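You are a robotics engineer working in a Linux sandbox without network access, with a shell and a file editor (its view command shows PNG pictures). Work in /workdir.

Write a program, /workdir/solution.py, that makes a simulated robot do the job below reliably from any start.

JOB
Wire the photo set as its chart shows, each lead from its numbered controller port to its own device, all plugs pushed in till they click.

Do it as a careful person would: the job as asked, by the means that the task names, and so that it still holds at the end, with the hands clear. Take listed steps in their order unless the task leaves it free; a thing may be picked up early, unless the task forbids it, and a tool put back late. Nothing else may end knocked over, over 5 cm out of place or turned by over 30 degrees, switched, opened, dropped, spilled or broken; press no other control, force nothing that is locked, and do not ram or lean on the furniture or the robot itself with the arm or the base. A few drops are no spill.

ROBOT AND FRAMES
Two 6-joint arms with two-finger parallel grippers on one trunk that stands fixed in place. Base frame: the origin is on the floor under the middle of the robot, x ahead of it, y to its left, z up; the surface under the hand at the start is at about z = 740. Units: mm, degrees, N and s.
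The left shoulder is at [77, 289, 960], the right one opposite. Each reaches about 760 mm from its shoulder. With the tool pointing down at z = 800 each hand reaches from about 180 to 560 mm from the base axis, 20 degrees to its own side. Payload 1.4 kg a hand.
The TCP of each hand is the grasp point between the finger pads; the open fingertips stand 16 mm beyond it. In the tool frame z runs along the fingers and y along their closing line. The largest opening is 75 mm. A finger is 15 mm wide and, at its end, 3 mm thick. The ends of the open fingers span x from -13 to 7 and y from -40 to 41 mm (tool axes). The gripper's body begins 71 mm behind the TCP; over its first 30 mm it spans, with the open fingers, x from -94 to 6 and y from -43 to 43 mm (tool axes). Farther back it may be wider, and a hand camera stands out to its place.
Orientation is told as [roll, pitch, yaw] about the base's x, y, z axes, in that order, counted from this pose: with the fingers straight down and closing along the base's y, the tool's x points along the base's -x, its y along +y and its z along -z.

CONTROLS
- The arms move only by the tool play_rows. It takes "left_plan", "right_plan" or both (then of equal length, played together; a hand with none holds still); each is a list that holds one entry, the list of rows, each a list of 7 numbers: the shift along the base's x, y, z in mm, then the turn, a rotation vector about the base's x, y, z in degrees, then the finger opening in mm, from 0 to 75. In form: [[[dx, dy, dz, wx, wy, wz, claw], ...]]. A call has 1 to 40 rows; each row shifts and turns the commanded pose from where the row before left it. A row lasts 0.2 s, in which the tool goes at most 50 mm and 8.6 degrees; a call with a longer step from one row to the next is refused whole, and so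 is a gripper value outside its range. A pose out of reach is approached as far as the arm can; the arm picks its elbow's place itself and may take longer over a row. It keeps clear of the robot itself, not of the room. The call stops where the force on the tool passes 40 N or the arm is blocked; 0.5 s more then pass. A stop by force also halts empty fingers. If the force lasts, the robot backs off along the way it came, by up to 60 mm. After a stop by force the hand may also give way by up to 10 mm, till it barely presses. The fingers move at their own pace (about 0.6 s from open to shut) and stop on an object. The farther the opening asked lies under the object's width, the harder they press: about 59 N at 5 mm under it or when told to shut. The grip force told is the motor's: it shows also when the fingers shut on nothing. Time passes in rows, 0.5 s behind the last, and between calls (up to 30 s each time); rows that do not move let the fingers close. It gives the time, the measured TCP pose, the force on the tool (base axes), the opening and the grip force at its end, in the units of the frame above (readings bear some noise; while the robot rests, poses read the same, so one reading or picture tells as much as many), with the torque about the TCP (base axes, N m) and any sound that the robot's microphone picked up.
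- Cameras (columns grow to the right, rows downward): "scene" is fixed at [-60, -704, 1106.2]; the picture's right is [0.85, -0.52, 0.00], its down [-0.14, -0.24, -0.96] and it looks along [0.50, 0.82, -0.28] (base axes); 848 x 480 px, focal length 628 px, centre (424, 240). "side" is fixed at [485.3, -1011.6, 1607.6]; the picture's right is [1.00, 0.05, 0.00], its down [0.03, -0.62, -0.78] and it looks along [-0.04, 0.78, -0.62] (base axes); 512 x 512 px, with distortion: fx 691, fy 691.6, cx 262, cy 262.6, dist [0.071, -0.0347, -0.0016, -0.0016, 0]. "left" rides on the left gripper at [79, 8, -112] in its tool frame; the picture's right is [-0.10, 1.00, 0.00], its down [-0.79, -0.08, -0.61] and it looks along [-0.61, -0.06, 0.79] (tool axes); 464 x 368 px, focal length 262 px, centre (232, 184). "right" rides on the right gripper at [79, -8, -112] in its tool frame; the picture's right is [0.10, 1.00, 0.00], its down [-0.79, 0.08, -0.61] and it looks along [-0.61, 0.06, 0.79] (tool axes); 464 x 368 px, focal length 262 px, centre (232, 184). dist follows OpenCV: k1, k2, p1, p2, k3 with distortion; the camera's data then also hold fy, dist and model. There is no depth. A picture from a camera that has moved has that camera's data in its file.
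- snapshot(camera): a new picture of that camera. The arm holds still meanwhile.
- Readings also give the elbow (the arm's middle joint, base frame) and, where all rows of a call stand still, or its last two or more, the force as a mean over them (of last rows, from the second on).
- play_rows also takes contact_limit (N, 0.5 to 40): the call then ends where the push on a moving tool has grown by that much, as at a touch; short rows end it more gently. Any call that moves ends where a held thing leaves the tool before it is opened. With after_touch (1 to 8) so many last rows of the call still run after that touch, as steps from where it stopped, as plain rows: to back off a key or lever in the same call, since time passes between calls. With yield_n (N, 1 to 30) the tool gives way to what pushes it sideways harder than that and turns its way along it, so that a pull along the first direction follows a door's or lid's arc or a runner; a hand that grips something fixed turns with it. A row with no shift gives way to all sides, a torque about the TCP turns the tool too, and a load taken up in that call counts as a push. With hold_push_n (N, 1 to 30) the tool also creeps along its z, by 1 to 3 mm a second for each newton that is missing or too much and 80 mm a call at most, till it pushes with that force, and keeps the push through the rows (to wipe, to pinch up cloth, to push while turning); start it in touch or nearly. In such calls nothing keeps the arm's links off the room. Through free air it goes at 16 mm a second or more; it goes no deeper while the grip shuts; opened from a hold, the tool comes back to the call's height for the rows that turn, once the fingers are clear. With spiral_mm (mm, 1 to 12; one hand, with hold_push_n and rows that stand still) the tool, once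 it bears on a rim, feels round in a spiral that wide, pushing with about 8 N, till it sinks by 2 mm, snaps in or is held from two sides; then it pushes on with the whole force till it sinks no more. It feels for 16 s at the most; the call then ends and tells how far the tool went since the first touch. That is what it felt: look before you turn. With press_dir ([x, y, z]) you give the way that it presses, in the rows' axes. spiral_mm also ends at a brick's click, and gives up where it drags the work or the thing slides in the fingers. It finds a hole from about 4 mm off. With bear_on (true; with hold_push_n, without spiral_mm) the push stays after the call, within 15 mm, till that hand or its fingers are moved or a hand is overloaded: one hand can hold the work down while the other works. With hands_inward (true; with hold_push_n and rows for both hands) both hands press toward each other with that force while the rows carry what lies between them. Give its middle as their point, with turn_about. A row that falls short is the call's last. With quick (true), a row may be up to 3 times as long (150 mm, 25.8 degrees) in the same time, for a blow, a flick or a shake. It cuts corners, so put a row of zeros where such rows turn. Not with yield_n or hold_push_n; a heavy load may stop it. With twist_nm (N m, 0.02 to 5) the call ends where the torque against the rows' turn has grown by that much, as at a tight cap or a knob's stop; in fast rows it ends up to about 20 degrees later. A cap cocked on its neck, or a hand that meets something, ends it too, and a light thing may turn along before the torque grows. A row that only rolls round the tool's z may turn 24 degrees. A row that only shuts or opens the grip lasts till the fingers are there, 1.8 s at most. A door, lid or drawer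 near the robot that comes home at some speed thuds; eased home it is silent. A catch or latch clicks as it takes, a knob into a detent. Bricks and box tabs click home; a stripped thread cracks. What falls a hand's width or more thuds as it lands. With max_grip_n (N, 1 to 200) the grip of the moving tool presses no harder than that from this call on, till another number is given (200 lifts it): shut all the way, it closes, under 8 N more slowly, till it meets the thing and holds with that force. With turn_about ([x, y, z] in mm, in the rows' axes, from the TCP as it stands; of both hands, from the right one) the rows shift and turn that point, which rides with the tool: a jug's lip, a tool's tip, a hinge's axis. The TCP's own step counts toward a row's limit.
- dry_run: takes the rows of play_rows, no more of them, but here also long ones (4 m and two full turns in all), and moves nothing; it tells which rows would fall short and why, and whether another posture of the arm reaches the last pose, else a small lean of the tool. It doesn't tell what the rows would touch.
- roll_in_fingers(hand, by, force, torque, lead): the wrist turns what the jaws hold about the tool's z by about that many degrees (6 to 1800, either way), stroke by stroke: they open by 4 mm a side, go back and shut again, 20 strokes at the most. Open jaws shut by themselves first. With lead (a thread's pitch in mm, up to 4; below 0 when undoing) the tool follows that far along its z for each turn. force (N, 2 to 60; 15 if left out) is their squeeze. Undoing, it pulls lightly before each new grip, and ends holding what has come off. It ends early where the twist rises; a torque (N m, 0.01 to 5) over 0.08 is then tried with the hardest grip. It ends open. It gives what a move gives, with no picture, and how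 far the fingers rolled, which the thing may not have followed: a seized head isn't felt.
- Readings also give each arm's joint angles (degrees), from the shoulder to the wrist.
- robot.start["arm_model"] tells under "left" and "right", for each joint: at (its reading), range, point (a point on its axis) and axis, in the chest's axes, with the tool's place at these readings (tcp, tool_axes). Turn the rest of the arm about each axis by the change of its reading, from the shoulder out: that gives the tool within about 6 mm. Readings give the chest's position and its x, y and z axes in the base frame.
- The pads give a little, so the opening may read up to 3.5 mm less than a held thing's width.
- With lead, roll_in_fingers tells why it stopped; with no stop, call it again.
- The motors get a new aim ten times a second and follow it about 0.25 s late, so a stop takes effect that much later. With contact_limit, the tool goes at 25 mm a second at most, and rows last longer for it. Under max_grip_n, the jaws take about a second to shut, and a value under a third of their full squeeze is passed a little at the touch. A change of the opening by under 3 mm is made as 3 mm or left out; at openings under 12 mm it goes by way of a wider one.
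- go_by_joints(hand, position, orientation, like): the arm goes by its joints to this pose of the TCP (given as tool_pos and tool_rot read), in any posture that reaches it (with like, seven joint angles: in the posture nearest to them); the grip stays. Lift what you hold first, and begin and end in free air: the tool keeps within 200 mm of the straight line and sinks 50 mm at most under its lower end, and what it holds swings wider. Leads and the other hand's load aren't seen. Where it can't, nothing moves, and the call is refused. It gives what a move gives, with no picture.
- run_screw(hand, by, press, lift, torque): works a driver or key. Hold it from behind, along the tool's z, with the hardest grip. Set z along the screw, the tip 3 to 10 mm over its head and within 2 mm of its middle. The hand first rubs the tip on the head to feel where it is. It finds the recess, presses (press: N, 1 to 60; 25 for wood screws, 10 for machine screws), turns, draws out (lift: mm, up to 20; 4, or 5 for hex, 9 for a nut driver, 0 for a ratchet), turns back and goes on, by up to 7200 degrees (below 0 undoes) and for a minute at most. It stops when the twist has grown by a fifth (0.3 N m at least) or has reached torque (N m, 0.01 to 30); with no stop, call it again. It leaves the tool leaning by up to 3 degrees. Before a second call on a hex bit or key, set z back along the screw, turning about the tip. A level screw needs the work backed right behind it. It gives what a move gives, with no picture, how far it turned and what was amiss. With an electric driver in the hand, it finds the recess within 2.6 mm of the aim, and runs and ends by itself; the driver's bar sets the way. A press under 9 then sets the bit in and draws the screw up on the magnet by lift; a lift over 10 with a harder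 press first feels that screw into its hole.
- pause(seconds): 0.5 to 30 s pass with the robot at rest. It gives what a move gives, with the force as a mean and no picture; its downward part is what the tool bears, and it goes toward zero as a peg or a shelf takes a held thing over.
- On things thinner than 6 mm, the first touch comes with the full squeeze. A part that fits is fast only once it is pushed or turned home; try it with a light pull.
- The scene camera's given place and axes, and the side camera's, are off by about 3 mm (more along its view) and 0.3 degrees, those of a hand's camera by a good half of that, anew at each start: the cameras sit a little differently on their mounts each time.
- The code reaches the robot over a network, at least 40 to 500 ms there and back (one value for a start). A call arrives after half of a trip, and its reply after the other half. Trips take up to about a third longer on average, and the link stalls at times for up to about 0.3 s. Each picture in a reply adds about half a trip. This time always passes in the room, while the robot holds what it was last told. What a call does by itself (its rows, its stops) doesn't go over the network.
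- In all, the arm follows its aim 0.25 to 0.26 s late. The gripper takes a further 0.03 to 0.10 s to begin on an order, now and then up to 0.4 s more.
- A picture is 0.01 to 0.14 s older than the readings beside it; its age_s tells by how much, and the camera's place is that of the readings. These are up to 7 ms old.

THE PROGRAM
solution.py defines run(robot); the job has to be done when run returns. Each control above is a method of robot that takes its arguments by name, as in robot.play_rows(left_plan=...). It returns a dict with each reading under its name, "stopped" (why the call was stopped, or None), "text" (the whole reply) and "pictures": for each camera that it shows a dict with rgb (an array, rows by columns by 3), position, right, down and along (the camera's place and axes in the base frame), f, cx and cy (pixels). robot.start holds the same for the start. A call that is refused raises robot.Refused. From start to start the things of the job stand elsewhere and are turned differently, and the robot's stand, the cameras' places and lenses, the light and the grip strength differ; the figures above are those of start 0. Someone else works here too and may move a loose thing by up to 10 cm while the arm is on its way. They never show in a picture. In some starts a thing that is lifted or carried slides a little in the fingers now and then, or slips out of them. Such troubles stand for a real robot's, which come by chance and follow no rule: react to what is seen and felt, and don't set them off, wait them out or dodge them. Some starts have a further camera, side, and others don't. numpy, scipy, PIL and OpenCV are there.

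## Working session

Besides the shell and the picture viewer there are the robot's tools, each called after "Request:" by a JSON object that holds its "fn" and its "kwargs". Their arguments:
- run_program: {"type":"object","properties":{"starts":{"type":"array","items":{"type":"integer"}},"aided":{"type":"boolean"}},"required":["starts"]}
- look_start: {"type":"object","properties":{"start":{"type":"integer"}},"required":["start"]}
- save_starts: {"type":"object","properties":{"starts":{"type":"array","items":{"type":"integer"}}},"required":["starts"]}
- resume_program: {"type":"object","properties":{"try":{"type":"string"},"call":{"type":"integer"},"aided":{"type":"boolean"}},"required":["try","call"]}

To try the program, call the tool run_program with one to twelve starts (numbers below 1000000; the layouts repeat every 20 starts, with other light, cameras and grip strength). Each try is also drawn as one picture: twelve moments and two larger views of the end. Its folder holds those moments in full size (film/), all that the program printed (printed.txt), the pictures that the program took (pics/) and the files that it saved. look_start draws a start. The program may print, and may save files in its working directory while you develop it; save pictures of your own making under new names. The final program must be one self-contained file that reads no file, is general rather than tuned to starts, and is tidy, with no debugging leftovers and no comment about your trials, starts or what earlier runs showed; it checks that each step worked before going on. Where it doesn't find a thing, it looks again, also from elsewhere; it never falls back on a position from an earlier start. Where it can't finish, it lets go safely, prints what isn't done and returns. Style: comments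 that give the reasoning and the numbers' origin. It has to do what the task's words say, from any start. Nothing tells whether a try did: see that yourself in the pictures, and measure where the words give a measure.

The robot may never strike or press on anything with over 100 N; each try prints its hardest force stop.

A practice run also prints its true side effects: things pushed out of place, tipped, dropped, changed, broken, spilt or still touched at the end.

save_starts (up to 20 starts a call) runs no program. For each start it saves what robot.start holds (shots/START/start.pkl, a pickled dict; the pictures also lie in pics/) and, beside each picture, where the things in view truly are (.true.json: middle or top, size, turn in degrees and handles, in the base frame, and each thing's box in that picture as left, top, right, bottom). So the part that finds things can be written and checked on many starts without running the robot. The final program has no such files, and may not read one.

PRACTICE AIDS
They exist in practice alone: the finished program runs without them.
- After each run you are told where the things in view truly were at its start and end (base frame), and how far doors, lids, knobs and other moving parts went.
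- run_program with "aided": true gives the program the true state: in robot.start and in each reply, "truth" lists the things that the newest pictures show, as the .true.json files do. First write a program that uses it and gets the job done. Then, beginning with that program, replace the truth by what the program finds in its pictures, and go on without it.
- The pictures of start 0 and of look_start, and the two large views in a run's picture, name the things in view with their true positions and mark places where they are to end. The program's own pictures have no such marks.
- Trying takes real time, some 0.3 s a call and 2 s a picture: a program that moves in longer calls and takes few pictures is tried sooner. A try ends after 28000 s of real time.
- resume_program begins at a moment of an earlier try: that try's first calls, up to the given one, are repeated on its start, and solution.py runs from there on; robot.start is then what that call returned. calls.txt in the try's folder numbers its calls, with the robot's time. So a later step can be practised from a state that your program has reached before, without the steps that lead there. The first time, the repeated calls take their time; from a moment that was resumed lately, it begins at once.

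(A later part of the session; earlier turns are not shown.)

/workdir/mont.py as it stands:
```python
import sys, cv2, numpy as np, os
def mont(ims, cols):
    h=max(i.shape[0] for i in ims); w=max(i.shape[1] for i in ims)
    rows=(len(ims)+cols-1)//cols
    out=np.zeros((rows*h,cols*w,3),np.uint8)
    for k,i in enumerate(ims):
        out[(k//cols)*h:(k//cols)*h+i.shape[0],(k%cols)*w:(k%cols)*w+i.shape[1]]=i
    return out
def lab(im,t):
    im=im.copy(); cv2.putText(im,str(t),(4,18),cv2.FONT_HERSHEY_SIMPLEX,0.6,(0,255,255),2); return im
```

```bash
cd /workdir; cat lib.py armk.py exp.py edge.py
```

```text
import numpy as np, cv2, pickle, json, glob
from scipy.spatial.transform import Rotation as Rot
from mont import *
class Cam:
    def __init__(s,p):
        s.p=np.array(p['position'],float); R=np.array([p['right'],p['down'],p['along']],float)
        u,_,vt=np.linalg.svd(R); s.R=u@vt
        s.f=p['f']; s.fy=p.get('fy',p['f']); s.c=np.array([p['cx'],p['cy']])-0.5; s.dist=np.array(p['dist'],float) if 'dist' in p else None
        s.rgb=p.get('rgb')
    def proj(s,X):
        Y=(np.asarray(X,float)-s.p)@s.R.T
        x=Y[...,0]/Y[...,2]; y=Y[...,1]/Y[...,2]
        if s.dist is not None:
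            k1,k2,p1,p2,k3=s.dist; r2=x*x+y*y; g=1+k1*r2+k2*r2**2+k3*r2**3
            x,y=x*g+2*p1*x*y+p2*(r2+2*x*x), y*g+p1*(r2+2*y*y)+2*p2*x*y
        return np.stack([x*s.f+s.c[0],y*s.fy+s.c[1]],-1)
    def ray(s,uv):
        uv=np.asarray(uv,float)
        x=(uv-s.c)/[s.f,s.fy]
        if s.dist is not None:
            x=cv2.undistortPoints(x.reshape(-1,1,2),np.eye(3),s.dist).reshape(x.shape)
        return np.concatenate([x,np.ones(x.shape[:-1]+(1,))],-1)@s.R
    def hit(s,uv,ax,val):
        d=s.ray(uv); return s.p+d*((val-s.p[ax])/d[...,ax])[...,None]
def start(s): return pickle.load(open(f'shots/{s}/start.pkl','rb'))
def zoom(im,k): return cv2.resize(im,None,fx=k,fy=k,interpolation=cv2.INTER_CUBIC)
def gam(a,g=0.6): return (255*(a/255.)**g).astype(np.uint8)
import numpy as np
from scipy.spatial.transform import Rotation as Rot
R0=np.diag([-1.,1,-1]); JI=[0,1,3,4,5,6]
def rmat(rpy): return Rot.from_euler('xyz',rpy,degrees=True).as_matrix()@R0
def rv(w): return Rot.from_rotvec(w,degrees=True).as_matrix()
def lg(R): return Rot.from_matrix(R).as_rotvec(degrees=True)
class Kin:
    def __init__(s,st,h):
        m=st['arm_model'][h]; s.h=h; s.at=np.array(m['at'])[JI]; s.P=np.array(m['point'])[JI]+[0,0,960.]; s.A=np.array(m['axis'])[JI]; s.A/=np.linalg.norm(s.A,axis=1)[:,None]
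        s.t=np.array(m['tcp'])+[0,0,960.]; u,_,v=np.linalg.svd(np.array(m['tool_axes']).T); s.R=u@v
    def fk(s,q):
        R=np.eye(3);t=np.zeros(3);P=[];A=[]
        for j in range(6):
            p=R@s.P[j]+t;a=R@s.A[j];P.append(p);A.append(a);Q=rv(a*(q[j]-s.at[j]));R=Q@R;t=Q@(t-p)+p
        p=R@s.t+t; P=np.array(P);A=np.array(A)
        return p,R@s.R,np.r_[(np.cross(A,p-P)*np.pi/180).T,A.T]
    def ik(s,p,R,q):
        q=np.array(q,float)
        for i in range(40):
            a,b,J=s.fk(q); e=np.r_[p-a,lg(R@b.T)]
            if np.abs(e).max()<1e-3: break
            d=np.linalg.solve(J,e); q+=d*min(1,15/np.abs(d).max())
        return q
    def read(s,r): return s.ik(np.array(r[s.h+'_tool_pos']),rmat(r[s.h+'_tool_rot']),np.array(r[s.h+'_joint angles'])[JI])
from armk import *
import pickle, cv2
np.set_printoptions(precision=1,suppress=True,linewidth=200)
out=open('out.txt','w')
def P(*a): print(*a,file=out,flush=True)
def gravity(Pn,A,tcp,Rt):
    ms=[(1.2,(Pn[1]+Pn[2])/2,1),(0.9,(Pn[2]+Pn[3])/2,2),(0.4,Pn[4],3),(0.4,Pn[5],4),(0.7,tcp+Rt@[-35,0,-95],5)]
    return np.array([sum(np.cross(p-Pn[j],[0,0,-9.81*m])@A[j] for m,p,k in ms if k>=j)/1000 for j in range(6)])
LOG=[]
class Arm:
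    def __init__(s,robot,h,k):
        s.robot=robot; s.h=h; st=robot.start; s.K=Kin(pickle.load(open('/workdir/shots/0/start.pkl','rb')) if 'arm_model' not in st else st,h); s.k=k; s.r=st
        s.q=s.K.read(st); s.cp,s.cR=np.array(st[h+'_tool_pos']),rmat(st[h+'_tool_rot']); s.qc=s.q.copy(); s.gap=75
        s.lag=np.array([[.4,1.25,.7,1.1,1.15,.95],[-.4,-1.25,-1.3,-1.2,-.8,-.95]])
    def delta(s,q):
        K=s.K;R=np.eye(3);t=np.zeros(3);Pn=[];A=[]
        for j in range(6):
            p=R@K.P[j]+t;a=R@K.A[j];Pn.append(p);A.append(a);Q=rv(a*(q[j]-K.at[j]));R=Q@R;t=Q@(t-p)+p
        return s.k[:6]+s.k[6:12]*gravity(Pn,A,R@K.t+t,R@K.R)
    def pose(s): return s.K.fk(s.q+s.delta(s.q))[:2]
    def ik(s,p,R,q0=None):
        q=s.K.ik(p,R,s.q if q0 is None else q0); return q-s.delta(q)
    def rows(s,Qs,gap=None):
        if gap is not None: s.gap=gap
        rows=[]
        for q in Qs:
            p,R,_=s.K.fk(q); rows.append(list(p-s.cp)+list(lg(R@s.cR.T))+[s.gap]); s.cp,s.cR,s.qc=p,R,q
        return rows
    def play(s,rows,**kw):
        r=s.robot.play_rows(**{s.h+'_plan':[rows]},**kw); s.r=r; s.q=s.K.read(r); return r
    def path(s,ways,speed=25,turn=5.5):
        p0,R0=s.pose(); q=s.q; Qs=[]
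        for p,R in ways:
            w=lg(R@R0.T); n=int(max(np.linalg.norm(p-p0)/speed,np.linalg.norm(w)/turn))+1
            for i in range(1,n+1): q=s.ik(p0+(p-p0)*i/n,rv(w*i/n)@R0,q); Qs.append(q)
            p0,R0=p,R
        return Qs
    def comp(s,Qs):
        q=s.q.copy(); out=[]; lag=s.qc-s.q
        for qd in Qs:
            d=qd-q; mv=np.abs(d)>0.15; lag=np.where(mv,np.where(d>0,s.lag[0],s.lag[1]),s.lag.mean(0) if not out else lag); q=np.where(mv,qd,q); out.append(q+lag)
        return out
    def go(s,p,R,gap=None,speed=25,via=(),tag='',**kw):
        p=np.array(p,float); Qs=s.path(list(via)+[(p,R)],speed); C=s.comp(Qs); rows=s.rows(C,gap)
        while len(rows)>40: s.play(rows[:40]); rows=rows[40:]
        r=s.play(rows,**kw); a,b=s.pose(); P(tag,round(r['t'],1),p,'err',a-p,lg(b@R.T),'dq',(s.q-Qs[-1]).round(2).tolist(),'F',r[s.h+'_contact_force'],r['stopped'] or '',r.get('sound',''))
        return r
    def grip(s,gap,n=1,**kw):
        s.gap=gap; r=s.play([[0]*6+[gap]]*n,**kw); P('grip',gap,r[s.h+'_finger_gap'],r[s.h+'_grip_force'],s.pose()[0]); return r
    def snap(s,c=None):
        c=c or s.h; r=s.robot.snapshot(camera=c); LOG.append(dict(cam=c,pic=r['pictures'][c],truth=r.get('truth'),read={k:v for k,v in s.r.items() if k not in('pictures','truth')})); return r
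def plugs(r,col): return [t for t in r['truth'] if t['name']==col+' plug']
def save(robot): pickle.dump(dict(start=robot.start,log=LOG),open('log.pkl','wb'))
from lib import *
from scipy.optimize import least_squares
from scipy.ndimage import map_coordinates
np.set_printoptions(precision=1,suppress=True,linewidth=200)
# name: y of centre from port 3, width, depth, height, corner radius
BOX={'back':[354.6,70,70,56,3],'turn':[206,128,128,56,3],'ctl':[0,204,72,57,3],'timer':[-165,63,60,56,3],'cam':[-261,68,70,56,3],'main':[-365,70,70,56,3]}
def rz(a): a=np.radians(a); return np.array([[np.cos(a),-np.sin(a),0],[np.sin(a),np.cos(a),0],[0,0,1]])
def boxes(setp,B=BOX,jit=None):
    out={}
    for k,(y,w,d,h,r) in B.items():
        j=jit.get(k,(0,0,0)) if jit else (0,0,0)
        R=rz(setp[2]); o=np.array([setp[0],setp[1],740.])+R@[j[0],y+j[1],0]; R=rz(setp[2]+j[2])
        out[k]=(o+R@[d/2,0,h/2],R,np.array([d/2,w/2,h/2]),r)
    return out
def occluded(X,eye,bx,shrink=2.5):
    occ=np.zeros(len(X),bool)
    for c,R,hs,r in bx:
        a=(eye-c)@R; d=(X-eye)@R; d[np.abs(d)<1e-9]=1e-9
        t0=(-(hs-shrink)-a)/d; t1=((hs-shrink)-a)/d
        lo=np.minimum(t0,t1).max(1); hi=np.maximum(t0,t1).min(1)
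        occ|=(lo<hi)&(lo<0.995)&(hi>0)
    return occ
def box_edges(b,eye,step=5,N=None):
    """silhouette points, outward normals, tangents"""
    c,R,hs,r=b; e=(eye-c)@R; P=[];Nn=[];T=[];ID=[]
    for ax in range(3):
        a,bb=[i for i in range(3) if i!=ax]
        for sa in(-1,1):
            for sb in(-1,1):
                q=np.zeros(3); q[a]=sa*(hs[a]-r); q[bb]=sb*(hs[bb]-r)
                v=e-q; v[ax]=0; t=np.eye(3)[ax]
                n=np.cross(v,t); n/=np.linalg.norm(n)
                if n[a]*sa+n[bb]*sb<0: n=-n
                if n[a]*sa<0 or n[bb]*sb<0: continue
                L=hs[ax]-r-1; s=np.linspace(-L,L,max(2,int(2*L/step)))
                P.append(q+r*n+s[:,None]*t); Nn.append(np.tile(n,(len(s),1))); T.append(np.tile(t,(len(s),1)))
    return np.concatenate(P)@R.T+c,np.concatenate(Nn)@R.T,np.concatenate(T)@R.T
def plug_edges(t,eye):
    L=t['size'][2]; a=np.radians(t['yaw']+90); d=np.array([np.cos(a),np.sin(a),0]); c=np.array(t['centre']); c[2]=745.75
    v=eye-c; n=np.cross(v,d); n/=np.linalg.norm(n)
    s=-L/2+np.linspace(14,33,6)
    P=np.concatenate([c+s[:,None]*d+n*5.75*k for k in(-1,1)]); N=np.repeat([-n,n],len(s),0)
    return P,N,np.tile(d,(len(P),1))
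GR={'right':[(206,143),(222,146),(236,145),(250,148),(256,175),(340,270),(345,330),(365,368),(70,368),(85,295),(118,275),(132,228),(190,180)],
    'left':None}
GR['left']=[(463-x,y) for x,y in GR['right']]
def gmask(h,shape,grow=9):
    m=np.zeros(shape[:2],np.uint8)
    if h in GR: cv2.fillPoly(m,[np.array(GR[h],np.int32)],1); m=cv2.dilate(m,np.ones((2*grow+1,)*2,np.uint8))
    return m>0
def feat(rgb,sig=0.7):
    l=np.log(cv2.GaussianBlur(rgb.astype(np.float32),(0,0),sig)+12)
    return np.dstack([l.mean(2),2.5*(l[...,0]-l[...,2]),2.5*(l[...,1]-(l[...,0]+l[...,2])/2)])
def samp(F,uv):
    s=uv.shape[:-1]; u=uv.reshape(-1,2).astype(np.float32)
    return np.stack([map_coordinates(F[...,k],[u[:,1],u[:,0]],order=1,mode='nearest') for k in range(F.shape[2])],-1).reshape(s+(F.shape[2],))
def normals2d(c,P,N,T):
    u=c.proj(P); t=c.proj(P+T)-u; n=np.stack([-t[:,1],t[:,0]],1); n/=np.linalg.norm(n,axis=1)[:,None]+1e-9
    n*=np.sign(((c.proj(P+N)-u)*n).sum(1))[:,None]
    return u,n
def visible(c,P,u,mask,m=3):
    H,W=mask.shape; z=(P-c.p)@c.R[2]
    ok=(z>30)&(u[:,0]>m)&(u[:,0]<W-1-m)&(u[:,1]>m)&(u[:,1]<H-1-m)
    ui=np.clip(np.nan_to_num(u).round().astype(int),0,[W-1,H-1]); return ok&~mask[ui[:,1],ui[:,0]]
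def search(F,u,n,rng):
    s=np.arange(-rng-1,rng+1.01,0.5); pr=samp(F,u[:,None]+n[:,None]*s[:,None])
    g=np.linalg.norm(pr[:,2:]-pr[:,:-2],axis=2); s=s[1:-1]
    k=np.clip((np.sqrt(g)*np.exp(-0.5*(s/(rng*1.0))**2))[:,1:-1].argmax(1)+1,1,len(s)-2); i=np.arange(len(u))
    for _ in range(2):
        k=np.clip(k+(g[i,k+1]>g[i,k])*1-((g[i,k-1]>g[i,k])&(g[i,k+1]<=g[i,k]))*1,1,len(s)-2)
    a,b,cc=g[i,k-1],g[i,k],g[i,k+1]; off=np.clip(0.5*(a-cc)/np.minimum(a-2*b+cc,-1e-6),-1,1)
    return s[k]+off*0.5,b
def gradmap(F,sig):
    G=cv2.GaussianBlur(F,(0,0),sig); gx=cv2.Sobel(G,cv2.CV_32F,1,0)/8; gy=cv2.Sobel(G,cv2.CV_32F,0,1)/8
    a=(gx*gx).sum(2);b=(gx*gy).sum(2);c=(gy*gy).sum(2); nrm=a+c+(0.03/sig)**2
    return np.dstack([(a-c)/nrm,2*b/nrm])
def oscore(O,u,n):
    H,W=O.shape[:2]; ui=np.nan_to_num(u).round().astype(int); ok=(ui[...,0]>=0)&(ui[...,0]<W)&(ui[...,1]>=0)&(ui[...,1]<H)
    o=O[np.clip(ui[...,1],0,H-1),np.clip(ui[...,0],0,W-1)]
    return ((o[...,0]*(n[...,0]**2-n[...,1]**2)+o[...,1]*2*n[...,0]*n[...,1])*ok).sum(-1)
def model(c,bx,plugs=()):
    E=[box_edges(b,c.p) for b in bx.values()]+[plug_edges(t,c.p) for t in plugs]
    ID=np.concatenate([np.full(len(e[0]),i) for i,e in enumerate(E)])
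    P,N,T=[np.concatenate([e[k] for e in E]) for k in range(3)]
    ok=~occluded(P,c.p,bx.values()); return P[ok],N[ok],T[ok],ID[ok]
def draw(c,u,k=2,col=(255,0,255),im=None):
    if im is None: im=gam(zoom(c.rgb[...,::-1],k),0.75)
    for p in u: cv2.circle(im,tuple(((p+.5)*k-.5).round().astype(int).tolist()),1,col,-1)
    return im
def findset(st):
    cams=[Cam(st['pictures'][k]) for k in('scene','side') if k in st['pictures']]
    best=[]; xs=np.arange(440,600,3.); ys=np.arange(-200,200,3.)
    G=np.stack(np.meshgrid(xs,ys,indexing='ij'),-1).reshape(-1,2)
    Os=[gradmap(feat(c.rgb),1.5) for c in cams]
    for yaw in (-1,0,1):
        sc=0
        for c,O in zip(cams,Os):
            P,N,T,_=model(c,boxes([550,0,yaw])); u,n=normals2d(c,P,N,T)
            sc=sc+oscore(O,c.proj(P[None]+np.c_[G-[550,0],np.zeros(len(G))][:,None]),n[None])
        k=sc.argmax(); best.append((sc[k],*G[k],yaw))
    return max(best)
if __name__=='__main__':
    ims=[]
    for s in range(20):
        st=start(s); b=findset(st); print(s,np.array(b))
        c=Cam(st['pictures']['side']); P,N,T,_=model(c,boxes(b[1:])); ims.append(lab(draw(c,c.proj(P),1),s))
    cv2.imwrite('view/a.png',mont(ims[:12],4))
```

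View /workdir/start0/pics/000_scene.png

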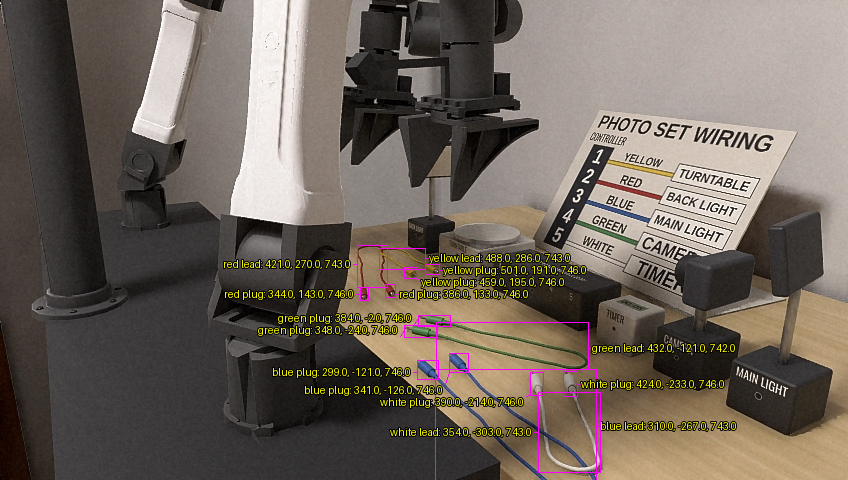

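```bash
cd /workdir; cat kin.py ba.py show.py mont.py solution.py; cat runs/007_start6/out.txt | head -60; ls runs runs/006_start6
```

```text
from ba import *
JI=[0,1,3,4,5,6]
def fk(st,h,q):
    """joint points, axes (base frame), tcp, tool rotation"""
    m=st['arm_model'][h]; R=np.eye(3); t=np.zeros(3); P=[];A=[]
    for j in JI:
        p=R@np.array(m['point'][j])+t; a=R@np.array(m['axis'][j]); a/=np.linalg.norm(a); P.append(p);A.append(a)
        Q=Rot.from_rotvec(a*(q[j]-m['at'][j]),degrees=True).as_matrix(); R=Q@R; t=Q@(t-p)+p
    o=np.array([0,0,960.])
    return np.array(P)+o,np.array(A),R@np.array(m['tcp'])+t+o,R@np.array(m['tool_axes']).T
def gravity(P,A,tcp,Rt):
    ms=[(1.2,(P[1]+P[2])/2,1),(0.9,(P[2]+P[3])/2,2),(0.4,P[4],3),(0.4,P[5],4),(0.7,tcp+Rt@[-35,0,-95],5)]
    return np.array([sum(np.cross(p-P[j],[0,0,-9.81*m])@A[j] for m,p,k in ms if k>=j)/1000 for j in range(6)])
NK=18
def basis(st,c):
    """6 x NK: camera twist (mm,deg) per parameter"""
    q=c.e['read'][c.name+'_joint angles']; P,A,tcp,Rt=fk(st,c.name,q); tau=gravity(P,A,tcp,Rt); c.tau=tau; c.q6=np.array(q)[JI]
    Jq=np.array([np.r_[np.cross(A[j],c.p0-P[j])*np.pi/180,A[j]] for j in range(6)]).T; c.Jq=Jq
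    M=np.zeros((6,6)); M[:3,:3]=Rt; M[3:,3:]=Rt
    return np.c_[Jq,Jq*tau,M]
KSIG=np.r_[[1.5]*6,[.01,.1,.15,.3,.5,.5],[1.5]*3,[.2]*3]
def solve2(cams,plugs,setp,B,jit,K,rngs,fs,free_model=True,use=None):
    nc=len(cams); nm=42; N_=6*nc+nm+2*NK
    for rng in rngs:
        bx=boxes(setp,B,jit); H=np.zeros((N_,)*2); b=np.zeros(N_)
        for i,c in enumerate(cams):
            P,N,ID,m,n,w=measure(c,bx,plugs,rng); ii=np.r_[6*i:6*i+6]
            if c.name in('scene','side'):
                sig=np.array([3,3,3,.3,.3,.3]); H[np.ix_(ii,ii)]+=np.diag(1/sig**2); b[ii]-=c.x/sig**2
            else:
                o=6*nc+nm+NK*(c.name=='right'); idx=np.r_[ii,o:o+NK]; J=np.c_[np.eye(6),-c.Bs]; W=np.linalg.inv(c.Jq@c.Jq.T*fs**2+np.diag(np.r_[[(fs*2)**2]*3,[(fs*.3)**2]*3]))
                H[np.ix_(idx,idx)]+=J.T@W@J; b[idx]-=J.T@W@(c.x-c.Bs@K[c.name])
            if len(P)==0: c.q=(0,0); continue
            r=((m-c.proj(P))*n).sum(1); g=np.einsum('pi,pij->pj',n,projJ(c,P))
            J=np.zeros((len(P),6+nm)); J[:,:3]=-g; J[:,3:6]=-np.cross(P-c.p,g)*np.pi/180
            for k,nme in enumerate(names):
                q=ID==k; cc,R,hs,rr=bx[nme]; L=(P[q]-cc)@R; gl=g[q]@R; o=6+7*k
                J[q,o]=g[q,0]; J[q,o+1]=g[q,1]; J[q,o+2]=np.cross(P[q]-(cc-R[:,0]*hs[0]),g[q])[:,2]*np.pi/180
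                J[q,o+3]=gl[:,1]*L[:,1]/hs[1]/2; J[q,o+4]=gl[:,0]*(L[:,0]/hs[0]+1)/2; J[q,o+5]=gl[:,2]*(L[:,2]/hs[2]+1)/2
            sc=max(0.5,rng/5); W=w/(1+(r/sc)**2)**2/(sc*2)**2
            idx=np.r_[ii,6*nc:6*nc+nm]; H[np.ix_(idx,idx)]+=J.T@(J*W[:,None]); b[idx]+=J.T@(W*r)
            c.q=(len(r),float(((np.abs(r)<1)&(w>0)).mean())); c.H=J[:,:6].T@(J[:,:6]*W[:,None]); c.r=r
        k=np.r_[6*nc:6*nc+nm]; H[k,k]+=(0.3 if free_model else 1e6)
        k=np.r_[6*nc+nm:N_]; sg=np.r_[KSIG,KSIG]; H[k,k]+=1/sg**2; b[k]-=np.r_[K['left'],K['right']]/sg**2
        d=np.linalg.solve(H,b)
        for i,c in enumerate(cams):
            c.x[:3]+=d[6*i:6*i+3]; c.x[3:]=(Rot.from_rotvec(d[6*i+3:6*i+6],degrees=True)*Rot.from_rotvec(c.x[3:],degrees=True)).as_rotvec(degrees=True); setpose(c,c.x)
        for k,nme in enumerate(names):
            e=d[6*nc+7*k:6*nc+7*k+7]; jit[nme]=jit[nme]+e[:3]; B[nme][1:]=list(np.array(B[nme][1:])+e[3:])
        K['left']+=d[-2*NK:-NK]; K['right']+=d[-NK:]
def initK(cams,bx,plugs):
    K={}
    for h in('left','right'):
        cs=[c for c in cams if c.name==h]
        for c in cs:
            c.x=coarse(c,bx,plugs,c.mask); setpose(c,c.x)
        solve(cs,plugs,*bx_args,[10,10,8,6,4,3],False)
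        def res(k): return np.r_[np.concatenate([(c.x-c.Bs@k)/[3,3,3,.5,.5,.5] for c in cs]),k/KSIG]
        K[h]=least_squares(res,np.zeros(NK),loss='soft_l1').x; K[h]=least_squares(res,K[h],loss='cauchy').x
        for c in cs: c.x=c.Bs@K[h]; setpose(c,c.x)
    return K
if __name__=='__main__':
  for s in map(int,sys.argv[1:]):
    D,cams,plugs=load(s); setp=findset(D['start'])[1:]; B=copy.deepcopy(BOX); jit={k:np.zeros(3) for k in B}
    for k in B: B[k][4]=2.5
    solve(cams[:2],plugs,setp,copy.deepcopy(B),jit,[5,4,3,3,2,2]); bx_args=(setp,B,jit)
    for c in cams[2:]: c.Bs=basis(D['start'],c)
    K=initK(cams,boxes(setp,B,jit),plugs)
    solve2(cams,plugs,setp,B,jit,K,[8,8,6,6,5,5,4,4,4,3,3,3],0.05)
    solve2(cams,plugs,setp,B,jit,K,[4,4,3,3,3,3,2,2,2,2],0.25)
    print('start',s)
    for k in names: cc,R,hs,_=boxes(setp,B,jit)[k]; print(k,np.array(B[k][1:4]),(cc-R[:,0]*hs[0])[:2], round(setp[2]+jit[k][2],1))
    for h in K: print(h,np.round(K[h],2).tolist())
    bx=boxes(setp,B,jit); ims=[]
    for i,c in enumerate(cams):
        if len(sys.argv)==2 and i>1: print(i,c.name,c.x-c.Bs@K[c.name],c.q[0],round(c.q[1],2))
        P,N,T,_=model(c,bx,plugs); u=c.proj(P); ims.append(lab(draw(c,u[visible(c,P,u,c.mask)],1),i))
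    R=np.array([c.x-c.Bs@K[c.name] for c in cams[2:]]); print('resid rms',R.std(0).round(2).tolist(),'inl',np.mean([c.q[1] for c in cams]))
    cv2.imwrite(f'view/ba{s}.png',mont(ims[2:18],4))
    pickle.dump(dict(setp=setp,B=B,jit=jit,K=K,x=[c.x for c in cams],q=[c.q for c in cams],H=[getattr(c,'H',None) for c in cams]),open(f'ba{s}.pkl','wb'))
from edge import *
import sys, copy
def setpose(c,x): 
    c.p=c.p0+x[:3]; c.R=c.R0@Rot.from_rotvec(x[3:],degrees=True).as_matrix().T
def coarse(c,bx,plugs,mask,rng=7):
    O=gradmap(feat(c.rgb),2.0); O[mask]=0
    P,N,T,_=model(c,bx,plugs); z=(P-c.p)@c.R[2]; P,N,T=P[z>40],N[z>40],T[z>40]
    u,n=normals2d(c,P,N,T); k=(np.abs(u-c.c)<[280,230]).all(1); P,n=P[k],n[k]
    a=np.arange(-rng,rng+.1,0.7); G=np.stack(np.meshgrid(a,a,a[::2],indexing='ij'),-1).reshape(-1,3)@c.R
    Rs=Rot.from_rotvec(G,degrees=True).as_matrix(); tcp=c.p+c.R[2]*137
    ps=tcp+Rs@(c.p-tcp)
    Y=np.einsum('gij,gpj->gpi',c.R@Rs.transpose(0,2,1),P[None]-ps[:,None])
    sc=oscore(O,Y[...,:2]/Y[...,2:]*c.f+c.c,n[None]); k=sc.argmax()
    return np.r_[ps[k]-c.p,G[k]]
def measure(c,bx,plugs,rng):
    P,N,T,ID=model(c,bx,plugs); u,n=normals2d(c,P,N,T); ok=visible(c,P,u,c.mask)
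    P,N,T,ID,u,n=P[ok],N[ok],T[ok],ID[ok],u[ok],n[ok]
    if len(P)==0: return P,N,ID,u,n,np.zeros(0)
    d,g=search(c.F,u,n,rng); w=np.clip(g/0.12,0,1)*(g>0.03)
    return P,N,ID,u+n*d[:,None],n,w
def projJ(c,P):
    J=[]; u=c.proj(P)
    return np.stack([c.proj(P+e*0.1)-u for e in np.eye(3)],-1)*10
def load(s,run='003'):
    D=pickle.load(open(f'runs/{run}_start{s}/log.pkl','rb')); cams=[]
    for e in D['log']:
        c=Cam(e['pic']); c.name=e['cam']; c.p0,c.R0=c.p.copy(),c.R.copy(); c.mask=gmask(c.name,c.rgb.shape); c.F=feat(c.rgb); c.e=e; c.x=np.zeros(6); cams.append(c)
    th={}
    for e in D['log']:
        for t in e['truth']:
            if t['name'].endswith('plug'): th.setdefault((t['name'],round(t['centre'][0]/8),round(t['centre'][1]/8)),t)
    return D,cams,list(th.values())
names=list(BOX)
def solve(cams,plugs,setp,B,jit,rngs,free_model=True):
    nc=len(cams); nm=6*7
    for rng in rngs:
        bx=boxes(setp,B,jit); H=np.zeros((6*nc+nm,)*2); b=np.zeros(6*nc+nm); st=[]
        for i,c in enumerate(cams):
            P,N,ID,m,n,w=measure(c,bx,plugs,rng)
            sig=np.array([3,3,3,.3,.3,.3]) if c.name in('scene','side') else np.array([15,15,15,5,5,5.])
            H[6*i:6*i+6,6*i:6*i+6]+=np.diag(1/sig**2); b[6*i:6*i+6]-=c.x/sig**2
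            if len(P)==0: c.q=(0,0); continue
            r=((m-c.proj(P))*n).sum(1); g=np.einsum('pi,pij->pj',n,projJ(c,P))
            J=np.zeros((len(P),6+nm)); J[:,:3]=-g; J[:,3:6]=-np.cross(P-c.p,g)*np.pi/180
            for k,nme in enumerate(names):
                q=ID==k; cc,R,hs,rr=bx[nme]; L=(P[q]-cc)@R; gl=g[q]@R; o=6+7*k
                J[q,o]=g[q,0]; J[q,o+1]=g[q,1]; J[q,o+2]=np.cross(P[q]-(cc-R[:,0]*hs[0]),g[q])[:,2]*np.pi/180
                J[q,o+3]=gl[:,1]*L[:,1]/hs[1]/2; J[q,o+4]=gl[:,0]*(L[:,0]/hs[0]+1)/2; J[q,o+5]=gl[:,2]*(L[:,2]/hs[2]+1)/2
                Nl=N[q]@R; J[q,o+6]=(gl*Nl).sum(1)*(1-np.abs(Nl).sum(1))
            sc=max(0.4,rng/5); W=w/(1+(r/sc)**2)**2/(sc*1.5)**2
            idx=np.r_[6*i:6*i+6,6*nc:6*nc+nm]; H[np.ix_(idx,idx)]+=J.T@(J*W[:,None]); b[idx]+=J.T@(W*r)
            c.q=(len(r),float(((np.abs(r)<1)&(w>0)).mean())); c.H=J[:,:6].T@(J[:,:6]*W[:,None]); c.r=r
        H[6*nc:,6*nc:]+=np.eye(nm)*(0.3 if free_model else 1e6)
        d=np.linalg.solve(H,b)
        for i,c in enumerate(cams):
            c.x[:3]+=d[6*i:6*i+3]; c.x[3:]=(Rot.from_rotvec(d[6*i+3:6*i+6],degrees=True)*Rot.from_rotvec(c.x[3:],degrees=True)).as_rotvec(degrees=True); setpose(c,c.x)
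        for k,nme in enumerate(names):
            e=d[6*nc+7*k:6*nc+7*k+7]; jit[nme]=jit[nme]+e[:3]; B[nme][1:]=list(np.array(B[nme][1:])+e[3:])
if __name__=='__main__':
  for s in map(int,sys.argv[1:]):
    D,cams,plugs=load(s); setp=findset(D['start'])[1:]; B=copy.deepcopy(BOX); jit={k:np.zeros(3) for k in B}
    solve(cams[:2],plugs,setp,B,jit,[5,4,3,3,2,2])
    bx=boxes(setp,B,jit)
    for c in cams[2:]: c.x=coarse(c,bx,plugs,c.mask); setpose(c,c.x)
    solve(cams,plugs,setp,B,jit,[10,10,8,8,6,6,4,4],False)
    solve(cams,plugs,setp,B,jit,[4,4,3,3,3,3,2,2,2,2,2,2])
    print(s,setp)
    for k in names: print(k,np.array(B[k]),jit[k], (boxes(setp,B,jit)[k][0]).round(1))
    bx=boxes(setp,B,jit); ims=[]
    for i,c in enumerate(cams):
        if len(sys.argv)==2: print(i,c.name,c.x,c.q[0],round(c.q[1],2))
        P,N,T,_=model(c,bx,plugs); u=c.proj(P); ims.append(lab(draw(c,u[visible(c,P,u,c.mask)],1),i))
    cv2.imwrite(f'view/ba{s}.png',mont(ims[22:38],4))
    pickle.dump(dict(setp=setp,B=B,jit=jit,x=[c.x for c in cams],q=[c.q for c in cams],H=[getattr(c,'H',None) for c in cams]),open(f'ba{s}.pkl','wb'))
import sys,pickle
from lib import *
D=pickle.load(open(f'runs/{sys.argv[1]}/log.pkl','rb')); ims=[]
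for i,e in enumerate(D['log']):
    im=e['pic']['rgb'][...,::-1]
    im=im[50:250,132:332][::-1,::-1] if e['cam'] in('left','right') else im[190:390,420:620]
    ims.append(lab(gam(zoom(np.ascontiguousarray(im),2),0.7),i))
cv2.imwrite('view/a.png',mont(ims,4))
import sys, cv2, numpy as np, os
def mont(ims, cols):
    h=max(i.shape[0] for i in ims); w=max(i.shape[1] for i in ims)
    rows=(len(ims)+cols-1)//cols
    out=np.zeros((rows*h,cols*w,3),np.uint8)
    for k,i in enumerate(ims):
        out[(k//cols)*h:(k//cols)*h+i.shape[0],(k%cols)*w:(k%cols)*w+i.shape[1]]=i
    return out
def lab(im,t):
    im=im.copy(); cv2.putText(im,str(t),(4,18),cv2.FONT_HERSHEY_SIMPLEX,0.6,(0,255,255),2); return im
import sys; sys.path.insert(0,'/workdir')
from exp import *
def run(robot):
    ba=pickle.load(open('/workdir/ba6.pkl','rb')); rec=[]
    L=Arm(robot,'left',ba['K']['left']); A=Arm(robot,'right',ba['K']['right'])
    L.go([280,330,980],rmat([0,0,0]))
    kp=np.array([80,80,80,40,20,20.])
    for pt,rpy,d in[([541.5,-90,765],[0,-50,0],[1,0,0]),([541.5,10,765],[0,-50,0],[1,0,0]),([380,-90,740],[0,-35,60],[0,0,-1]),([380,-90,740],[0,-35,0],[0,0,-1])]:
        R=rmat(rpy); d=np.array(d,float); tip=np.array([-3,0,17.]); p=np.array(pt)-R@tip
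        A.go(p-40*d+[0,0,30],R,0); A.go(p,R,speed=5)
        q0=A.q.copy(); J=A.K.fk(q0)[2]; Jv=(J[:3]+np.cross(J[3:].T,R@tip).T*np.pi/180)*180/np.pi/1000
        for F in (6,12,18,24,30,24,18,12,6):
            r=A.play(A.rows([q0+np.degrees(Jv.T@d*F/kp)]*1)+[[0]*6+[0]]*3)
            P(F,'e',A.qc-A.q,'dq',A.q-q0,'F',r['right_mean force'],r['right_moment'],'JtF',Jv.T@d*10,r['stopped'] or '')
            rec.append((A.qc.copy(),A.q.copy(),r['right_mean force'],r['right_moment'],Jv))
        A.go(p-40*d+[0,0,30],R,0)
    pickle.dump(rec,open('rec.pkl','wb'))
 2.6 [280. 330. 980.] err [ 0.5  2.3 -1.8] [0.5 0.5 1.2] dq [-0.35, 0.59, -0.09, -0.06, 0.51, 0.82] F [-0.1, -0.8, 1.9]  
 6.3 [486.5 -90.  803.6] err [-2.1 -2.1 -1.9] [-0.5  0.5 -0.2] dq [-0.02, -0.0, 0.1, 0.64, 0.19, 0.01] F [0.3, 0.8, 4.5]  
 9.1 [526.5 -90.  773.6] err [-1.4  0.2  3.2] [-0.4 -0.2  0.2] dq [0.21, -0.63, 0.37, 0.16, 0.3, -0.3] F [-12.9, -4.4, 7.0]  
6 e [-0.9 -0.6 -1.3 -1.6  0.7  0. ] dq [-0.  -0.1 -0.1  0.1  0.2 -0. ] F [-3.18, 1.63, 0.31] [-0.01, -0.04, -0.06] JtF [-2.1 -1.6 -3.3 -1.7  0.5 -0. ] 
12 e [-1.7 -1.3 -2.6 -3.3  1.6  0. ] dq [-0.1 -0.2 -0.2  0.4  0.2 -0. ] F [-8.55, -0.28, -2.7] [-0.01, -0.11, -0.07] JtF [-2.1 -1.6 -3.3 -1.7  0.5 -0. ] 
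18 e [-2.4 -1.9 -3.2 -6.2  2.7 -0. ] dq [-0.4 -0.2 -1.   1.8 -0.  -0. ] F [-11.91, 0.48, -3.61] [-0.06, -0.09, -0.09] JtF [-2.1 -1.6 -3.3 -1.7  0.5 -0. ] 
24 e [-2.9 -2.6 -4.3 -8.5  4.3  0.1] dq [-0.7 -0.2 -1.5  2.6 -0.8 -0.1] F [-16.24, 0.98, -3.32] [-0.02, -0.16, -0.09] JtF [-2.1 -1.6 -3.3 -1.7  0.5 -0. ] 
30 e [ -3.6  -3.2  -5.2 -11.    5.6  -0. ] dq [-1.  -0.3 -2.   3.6 -1.2 -0.1] F [-18.19, 2.17, -5.41] [-0.08, -0.14, -0.08] JtF [-2.1 -1.6 -3.3 -1.7  0.5 -0. ] 
24 e [-2.7 -2.5 -3.7 -9.6  4.9 -0. ] dq [-0.9 -0.3 -2.   3.7 -1.4 -0. ] F [-14.47, 2.02, -3.45] [-0.05, -0.14, -0.03] JtF [-2.1 -1.6 -3.3 -1.7  0.5 -0. ] 
18 e [-2.  -1.8 -2.3 -8.3  4.  -0.1] dq [-0.8 -0.3 -2.   3.8 -1.3  0. ] F [-6.83, 3.78, -2.53] [-0.08, 0.08, 0.04] JtF [-2.1 -1.6 -3.3 -1.7  0.5 -0. ] 
12 e [-1.1 -1.1 -1.1 -6.5  3.2 -0.1] dq [-0.7 -0.3 -1.8  3.5 -1.4  0. ] F [-1.24, 4.25, -0.14] [-0.03, 0.18, 0.14] JtF [-2.1 -1.6 -3.3 -1.7  0.5 -0. ] 
6 e [-0.4 -0.5  0.1 -4.7  2.2 -0.1] dq [-0.5 -0.2 -1.5  3.2 -1.3  0.1] F [1.12, 2.52, 0.96] [-0.02, 0.2, 0.11] JtF [-2.1 -1.6 -3.3 -1.7  0.5 -0. ] 
 22.8 [486.5 -90.  803.6] err [4.8 6.3 3.7] [ 0.8 -0.9  0.4] dq [0.25, 0.3, -0.88, -0.64, -0.23, 0.07] F [5.8, 3.3, -1.7]  
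 24.2 [486.5  10.  803.6] err [1.3 6.4 5. ] [ 1.1 -0.9  0.8] dq [0.29, -0.33, 0.03, -1.22, -0.44, -0.29] F [-5.8, -6.4, 1.2]  
 27.1 [526.5  10.  773.6] err [-1.4  2.6  9.9] [-0.4 -0.3  0.7] dq [0.39, -1.29, 0.06, 0.91, 0.18, -0.66] F [-11.7, -7.4, 6.4]  
6 e [-1.3 -0.4 -1.2 -1.3  1.1 -0. ] dq [-0.1 -0.2  0.1 -0.   0.2  0. ] F [-5.64, -0.89, -0.06] [0.06, -0.12, -0.07] JtF [-3.2 -1.4 -2.6 -1.5  0.7 -0. ] 
12 e [-2.4 -1.  -2.2 -2.8  2.3 -0.1] dq [-0.3 -0.2 -0.1  0.1  0.2  0. ] F [-8.51, 0.33, -1.7] [0.0, -0.16, -0.11] JtF [-3.2 -1.4 -2.6 -1.5  0.7 -0. ] 
18 e [-3.5 -1.6 -2.8 -5.1  4.2 -0.1] dq [-0.6 -0.2 -0.6  1.2 -0.5  0. ] F [-13.8, -0.75, -2.12] [-0.04, -0.16, -0.03] JtF [-3.2 -1.4 -2.6 -1.5  0.7 -0. ] 
24 e [-4.5 -2.1 -3.4 -7.3  6.  -0.3] dq [-0.9 -0.2 -1.2  2.  -1.1  0.2] F [-17.84, -1.11, -2.7] [-0.04, -0.14, -0.08] JtF [-3.2 -1.4 -2.6 -1.5  0.7 -0. ] 
30 e [-5.5 -2.7 -4.1 -9.3  7.9 -0.3] dq [-1.3 -0.3 -1.6  2.7 -1.8  0.2] F [-20.81, 0.41, -3.35] [-0.04, -0.13, -0.07] JtF [-3.2 -1.4 -2.6 -1.5  0.7 -0. ] 
24 e [-4.3 -2.1 -2.9 -8.3  6.7 -0.4] dq [-1.2 -0.2 -1.7  3.  -1.8  0.3] F [-16.04, 0.99, -2.78] [-0.03, -0.12, -0.05] JtF [-3.2 -1.4 -2.6 -1.5  0.7 -0. ] 
18 e [-3.  -1.6 -1.6 -7.2  5.7 -0.4] dq [-1.  -0.2 -1.8  3.2 -2.   0.3] F [-11.7, 0.58, -1.3] [0.09, -0.07, 0.05] JtF [-3.2 -1.4 -2.6 -1.5  0.7 -0. ] 
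12 e [-1.8 -1.  -0.6 -5.7  4.4 -0.3] dq [-0.9 -0.2 -1.7  3.1 -2.   0.3] F [-4.72, 2.07, 0.27] [0.02, 0.18, 0.13] JtF [-3.2 -1.4 -2.6 -1.5  0.7 -0. ] 
6 e [-0.6 -0.4  0.4 -4.4  3.3 -0.3] dq [-0.7 -0.2 -1.6  3.1 -2.1  0.3] F [-0.09, 3.1, 0.97] [-0.02, 0.2, 0.09] JtF [-3.2 -1.4 -2.6 -1.5  0.7 -0. ] 
 40.9 [486.5  10.  803.6] err [-0.8  3.3 -3.2] [-0.   0.4  0.6] dq [0.19, 0.65, -0.58, 0.15, -0.5, -0.2] F [6.1, 6.4, -2.6]  
 43.9 [ 373.9 -100.6  822.2] err [ 3.2 -0.9 -0.9] [-0.1 -0.6 -1.3] dq [-0.03, 0.19, 0.22, -1.15, 0.93, 0.95] F [5.2, 4.4, -2.3]  
 47.3 [ 373.9 -100.6  752.2] err [-0.9 -0.7  3.7] [-0.3  0.1  0.2] dq [0.04, -0.87, -0.1, 1.29, 0.1, -0.21] F [-2.0, -0.6, 11.8]  
6 e [ 0.1  1.6  0.9  0.9  0.6 -0. ] dq [-0.1 -0.   0.1 -0.  -0.1  0. ] F [-0.75, -0.65, 9.29] [-0.14, 0.04, -0.11] JtF [0.  3.6 2.4 1.  0.3 0. ] 
12 e [ 0.   3.1  1.8  2.   1.2 -0. ] dq [-0.   0.   0.3 -0.3 -0.   0.1] F [-0.44, -0.8, 14.56] [-0.12, 0.08, -0.01] JtF [0.  3.6 2.4 1.  0.3 0. ] 
18 e [-0.2  4.6  2.2  3.8  1.6 -0.2] dq [ 0.2  0.1  0.8 -1.2  0.1  0.2] F [-2.76, -2.77, 22.45] [-0.1, 0.07, 0.04] JtF [0.  3.6 2.4 1.  0.3 0. ] 
24 e [ 0.   5.7  2.8  5.5  2.7 -0.1] dq [-0.   0.5  1.3 -2.1 -0.4  0.1] F [-3.46, -3.15, 27.48] [-0.1, -0.02, 0.0] JtF [0.  3.6 2.4 1.  0.3 0. ] 
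30 e [0.2 7.  3.3 6.3 3.5 0. ] dq [-0.2  0.7  1.8 -2.1 -0.6  0. ] F [-3.98, -3.03, 31.49] [-0.07, -0.08, -0.01] JtF [0.  3.6 2.4 1.  0.3 0. ] 
24 e [ 0.1  5.9  2.6  5.6  2.9 -0. ] dq [-0.1  0.3  1.5 -2.2 -0.7  0.1] F [-3.34, -3.39, 27.69] [-0.1, -0.02, 0.03] JtF [0.  3.6 2.4 1.  0.3 0. ] 
18 e [ 0.1  4.6  1.6  5.   2.2 -0.2] dq [-0.1  0.1  1.4 -2.4 -0.5  0.2] F [-3.95, -3.71, 22.28] [-0.13, -0.02, 0.0] JtF [0.  3.6 2.4 1.  0.3 0. ] 
12 e [ 0.2  3.1  0.7  3.9  1.8 -0. ] dq [-0.2 -0.   1.4 -2.3 -0.7  0.1] F [-5.65, -3.58, 16.33] [-0.02, -0.12, -0.02] JtF [0.  3.6 2.4 1.  0.3 0. ] 
6 e [ 0.2  1.7 -0.2  2.9  1.2 -0.2] dq [-0.2 -0.1  1.2 -2.1 -0.6  0.2] F [-4.48, -2.34, 7.28] [0.08, -0.08, 0.03] JtF [0.  3.6 2.4 1.  0.3 0. ] 
runs:
002_start0
003_start11
003_start12
003_start3
003_start6
004_start6
005_start11
005_start6
006_start6
007_start6

runs/006_start6:
calls.txt
film
film.png
log.pkl
out.txt
pics
printed.txt
solution.py
```

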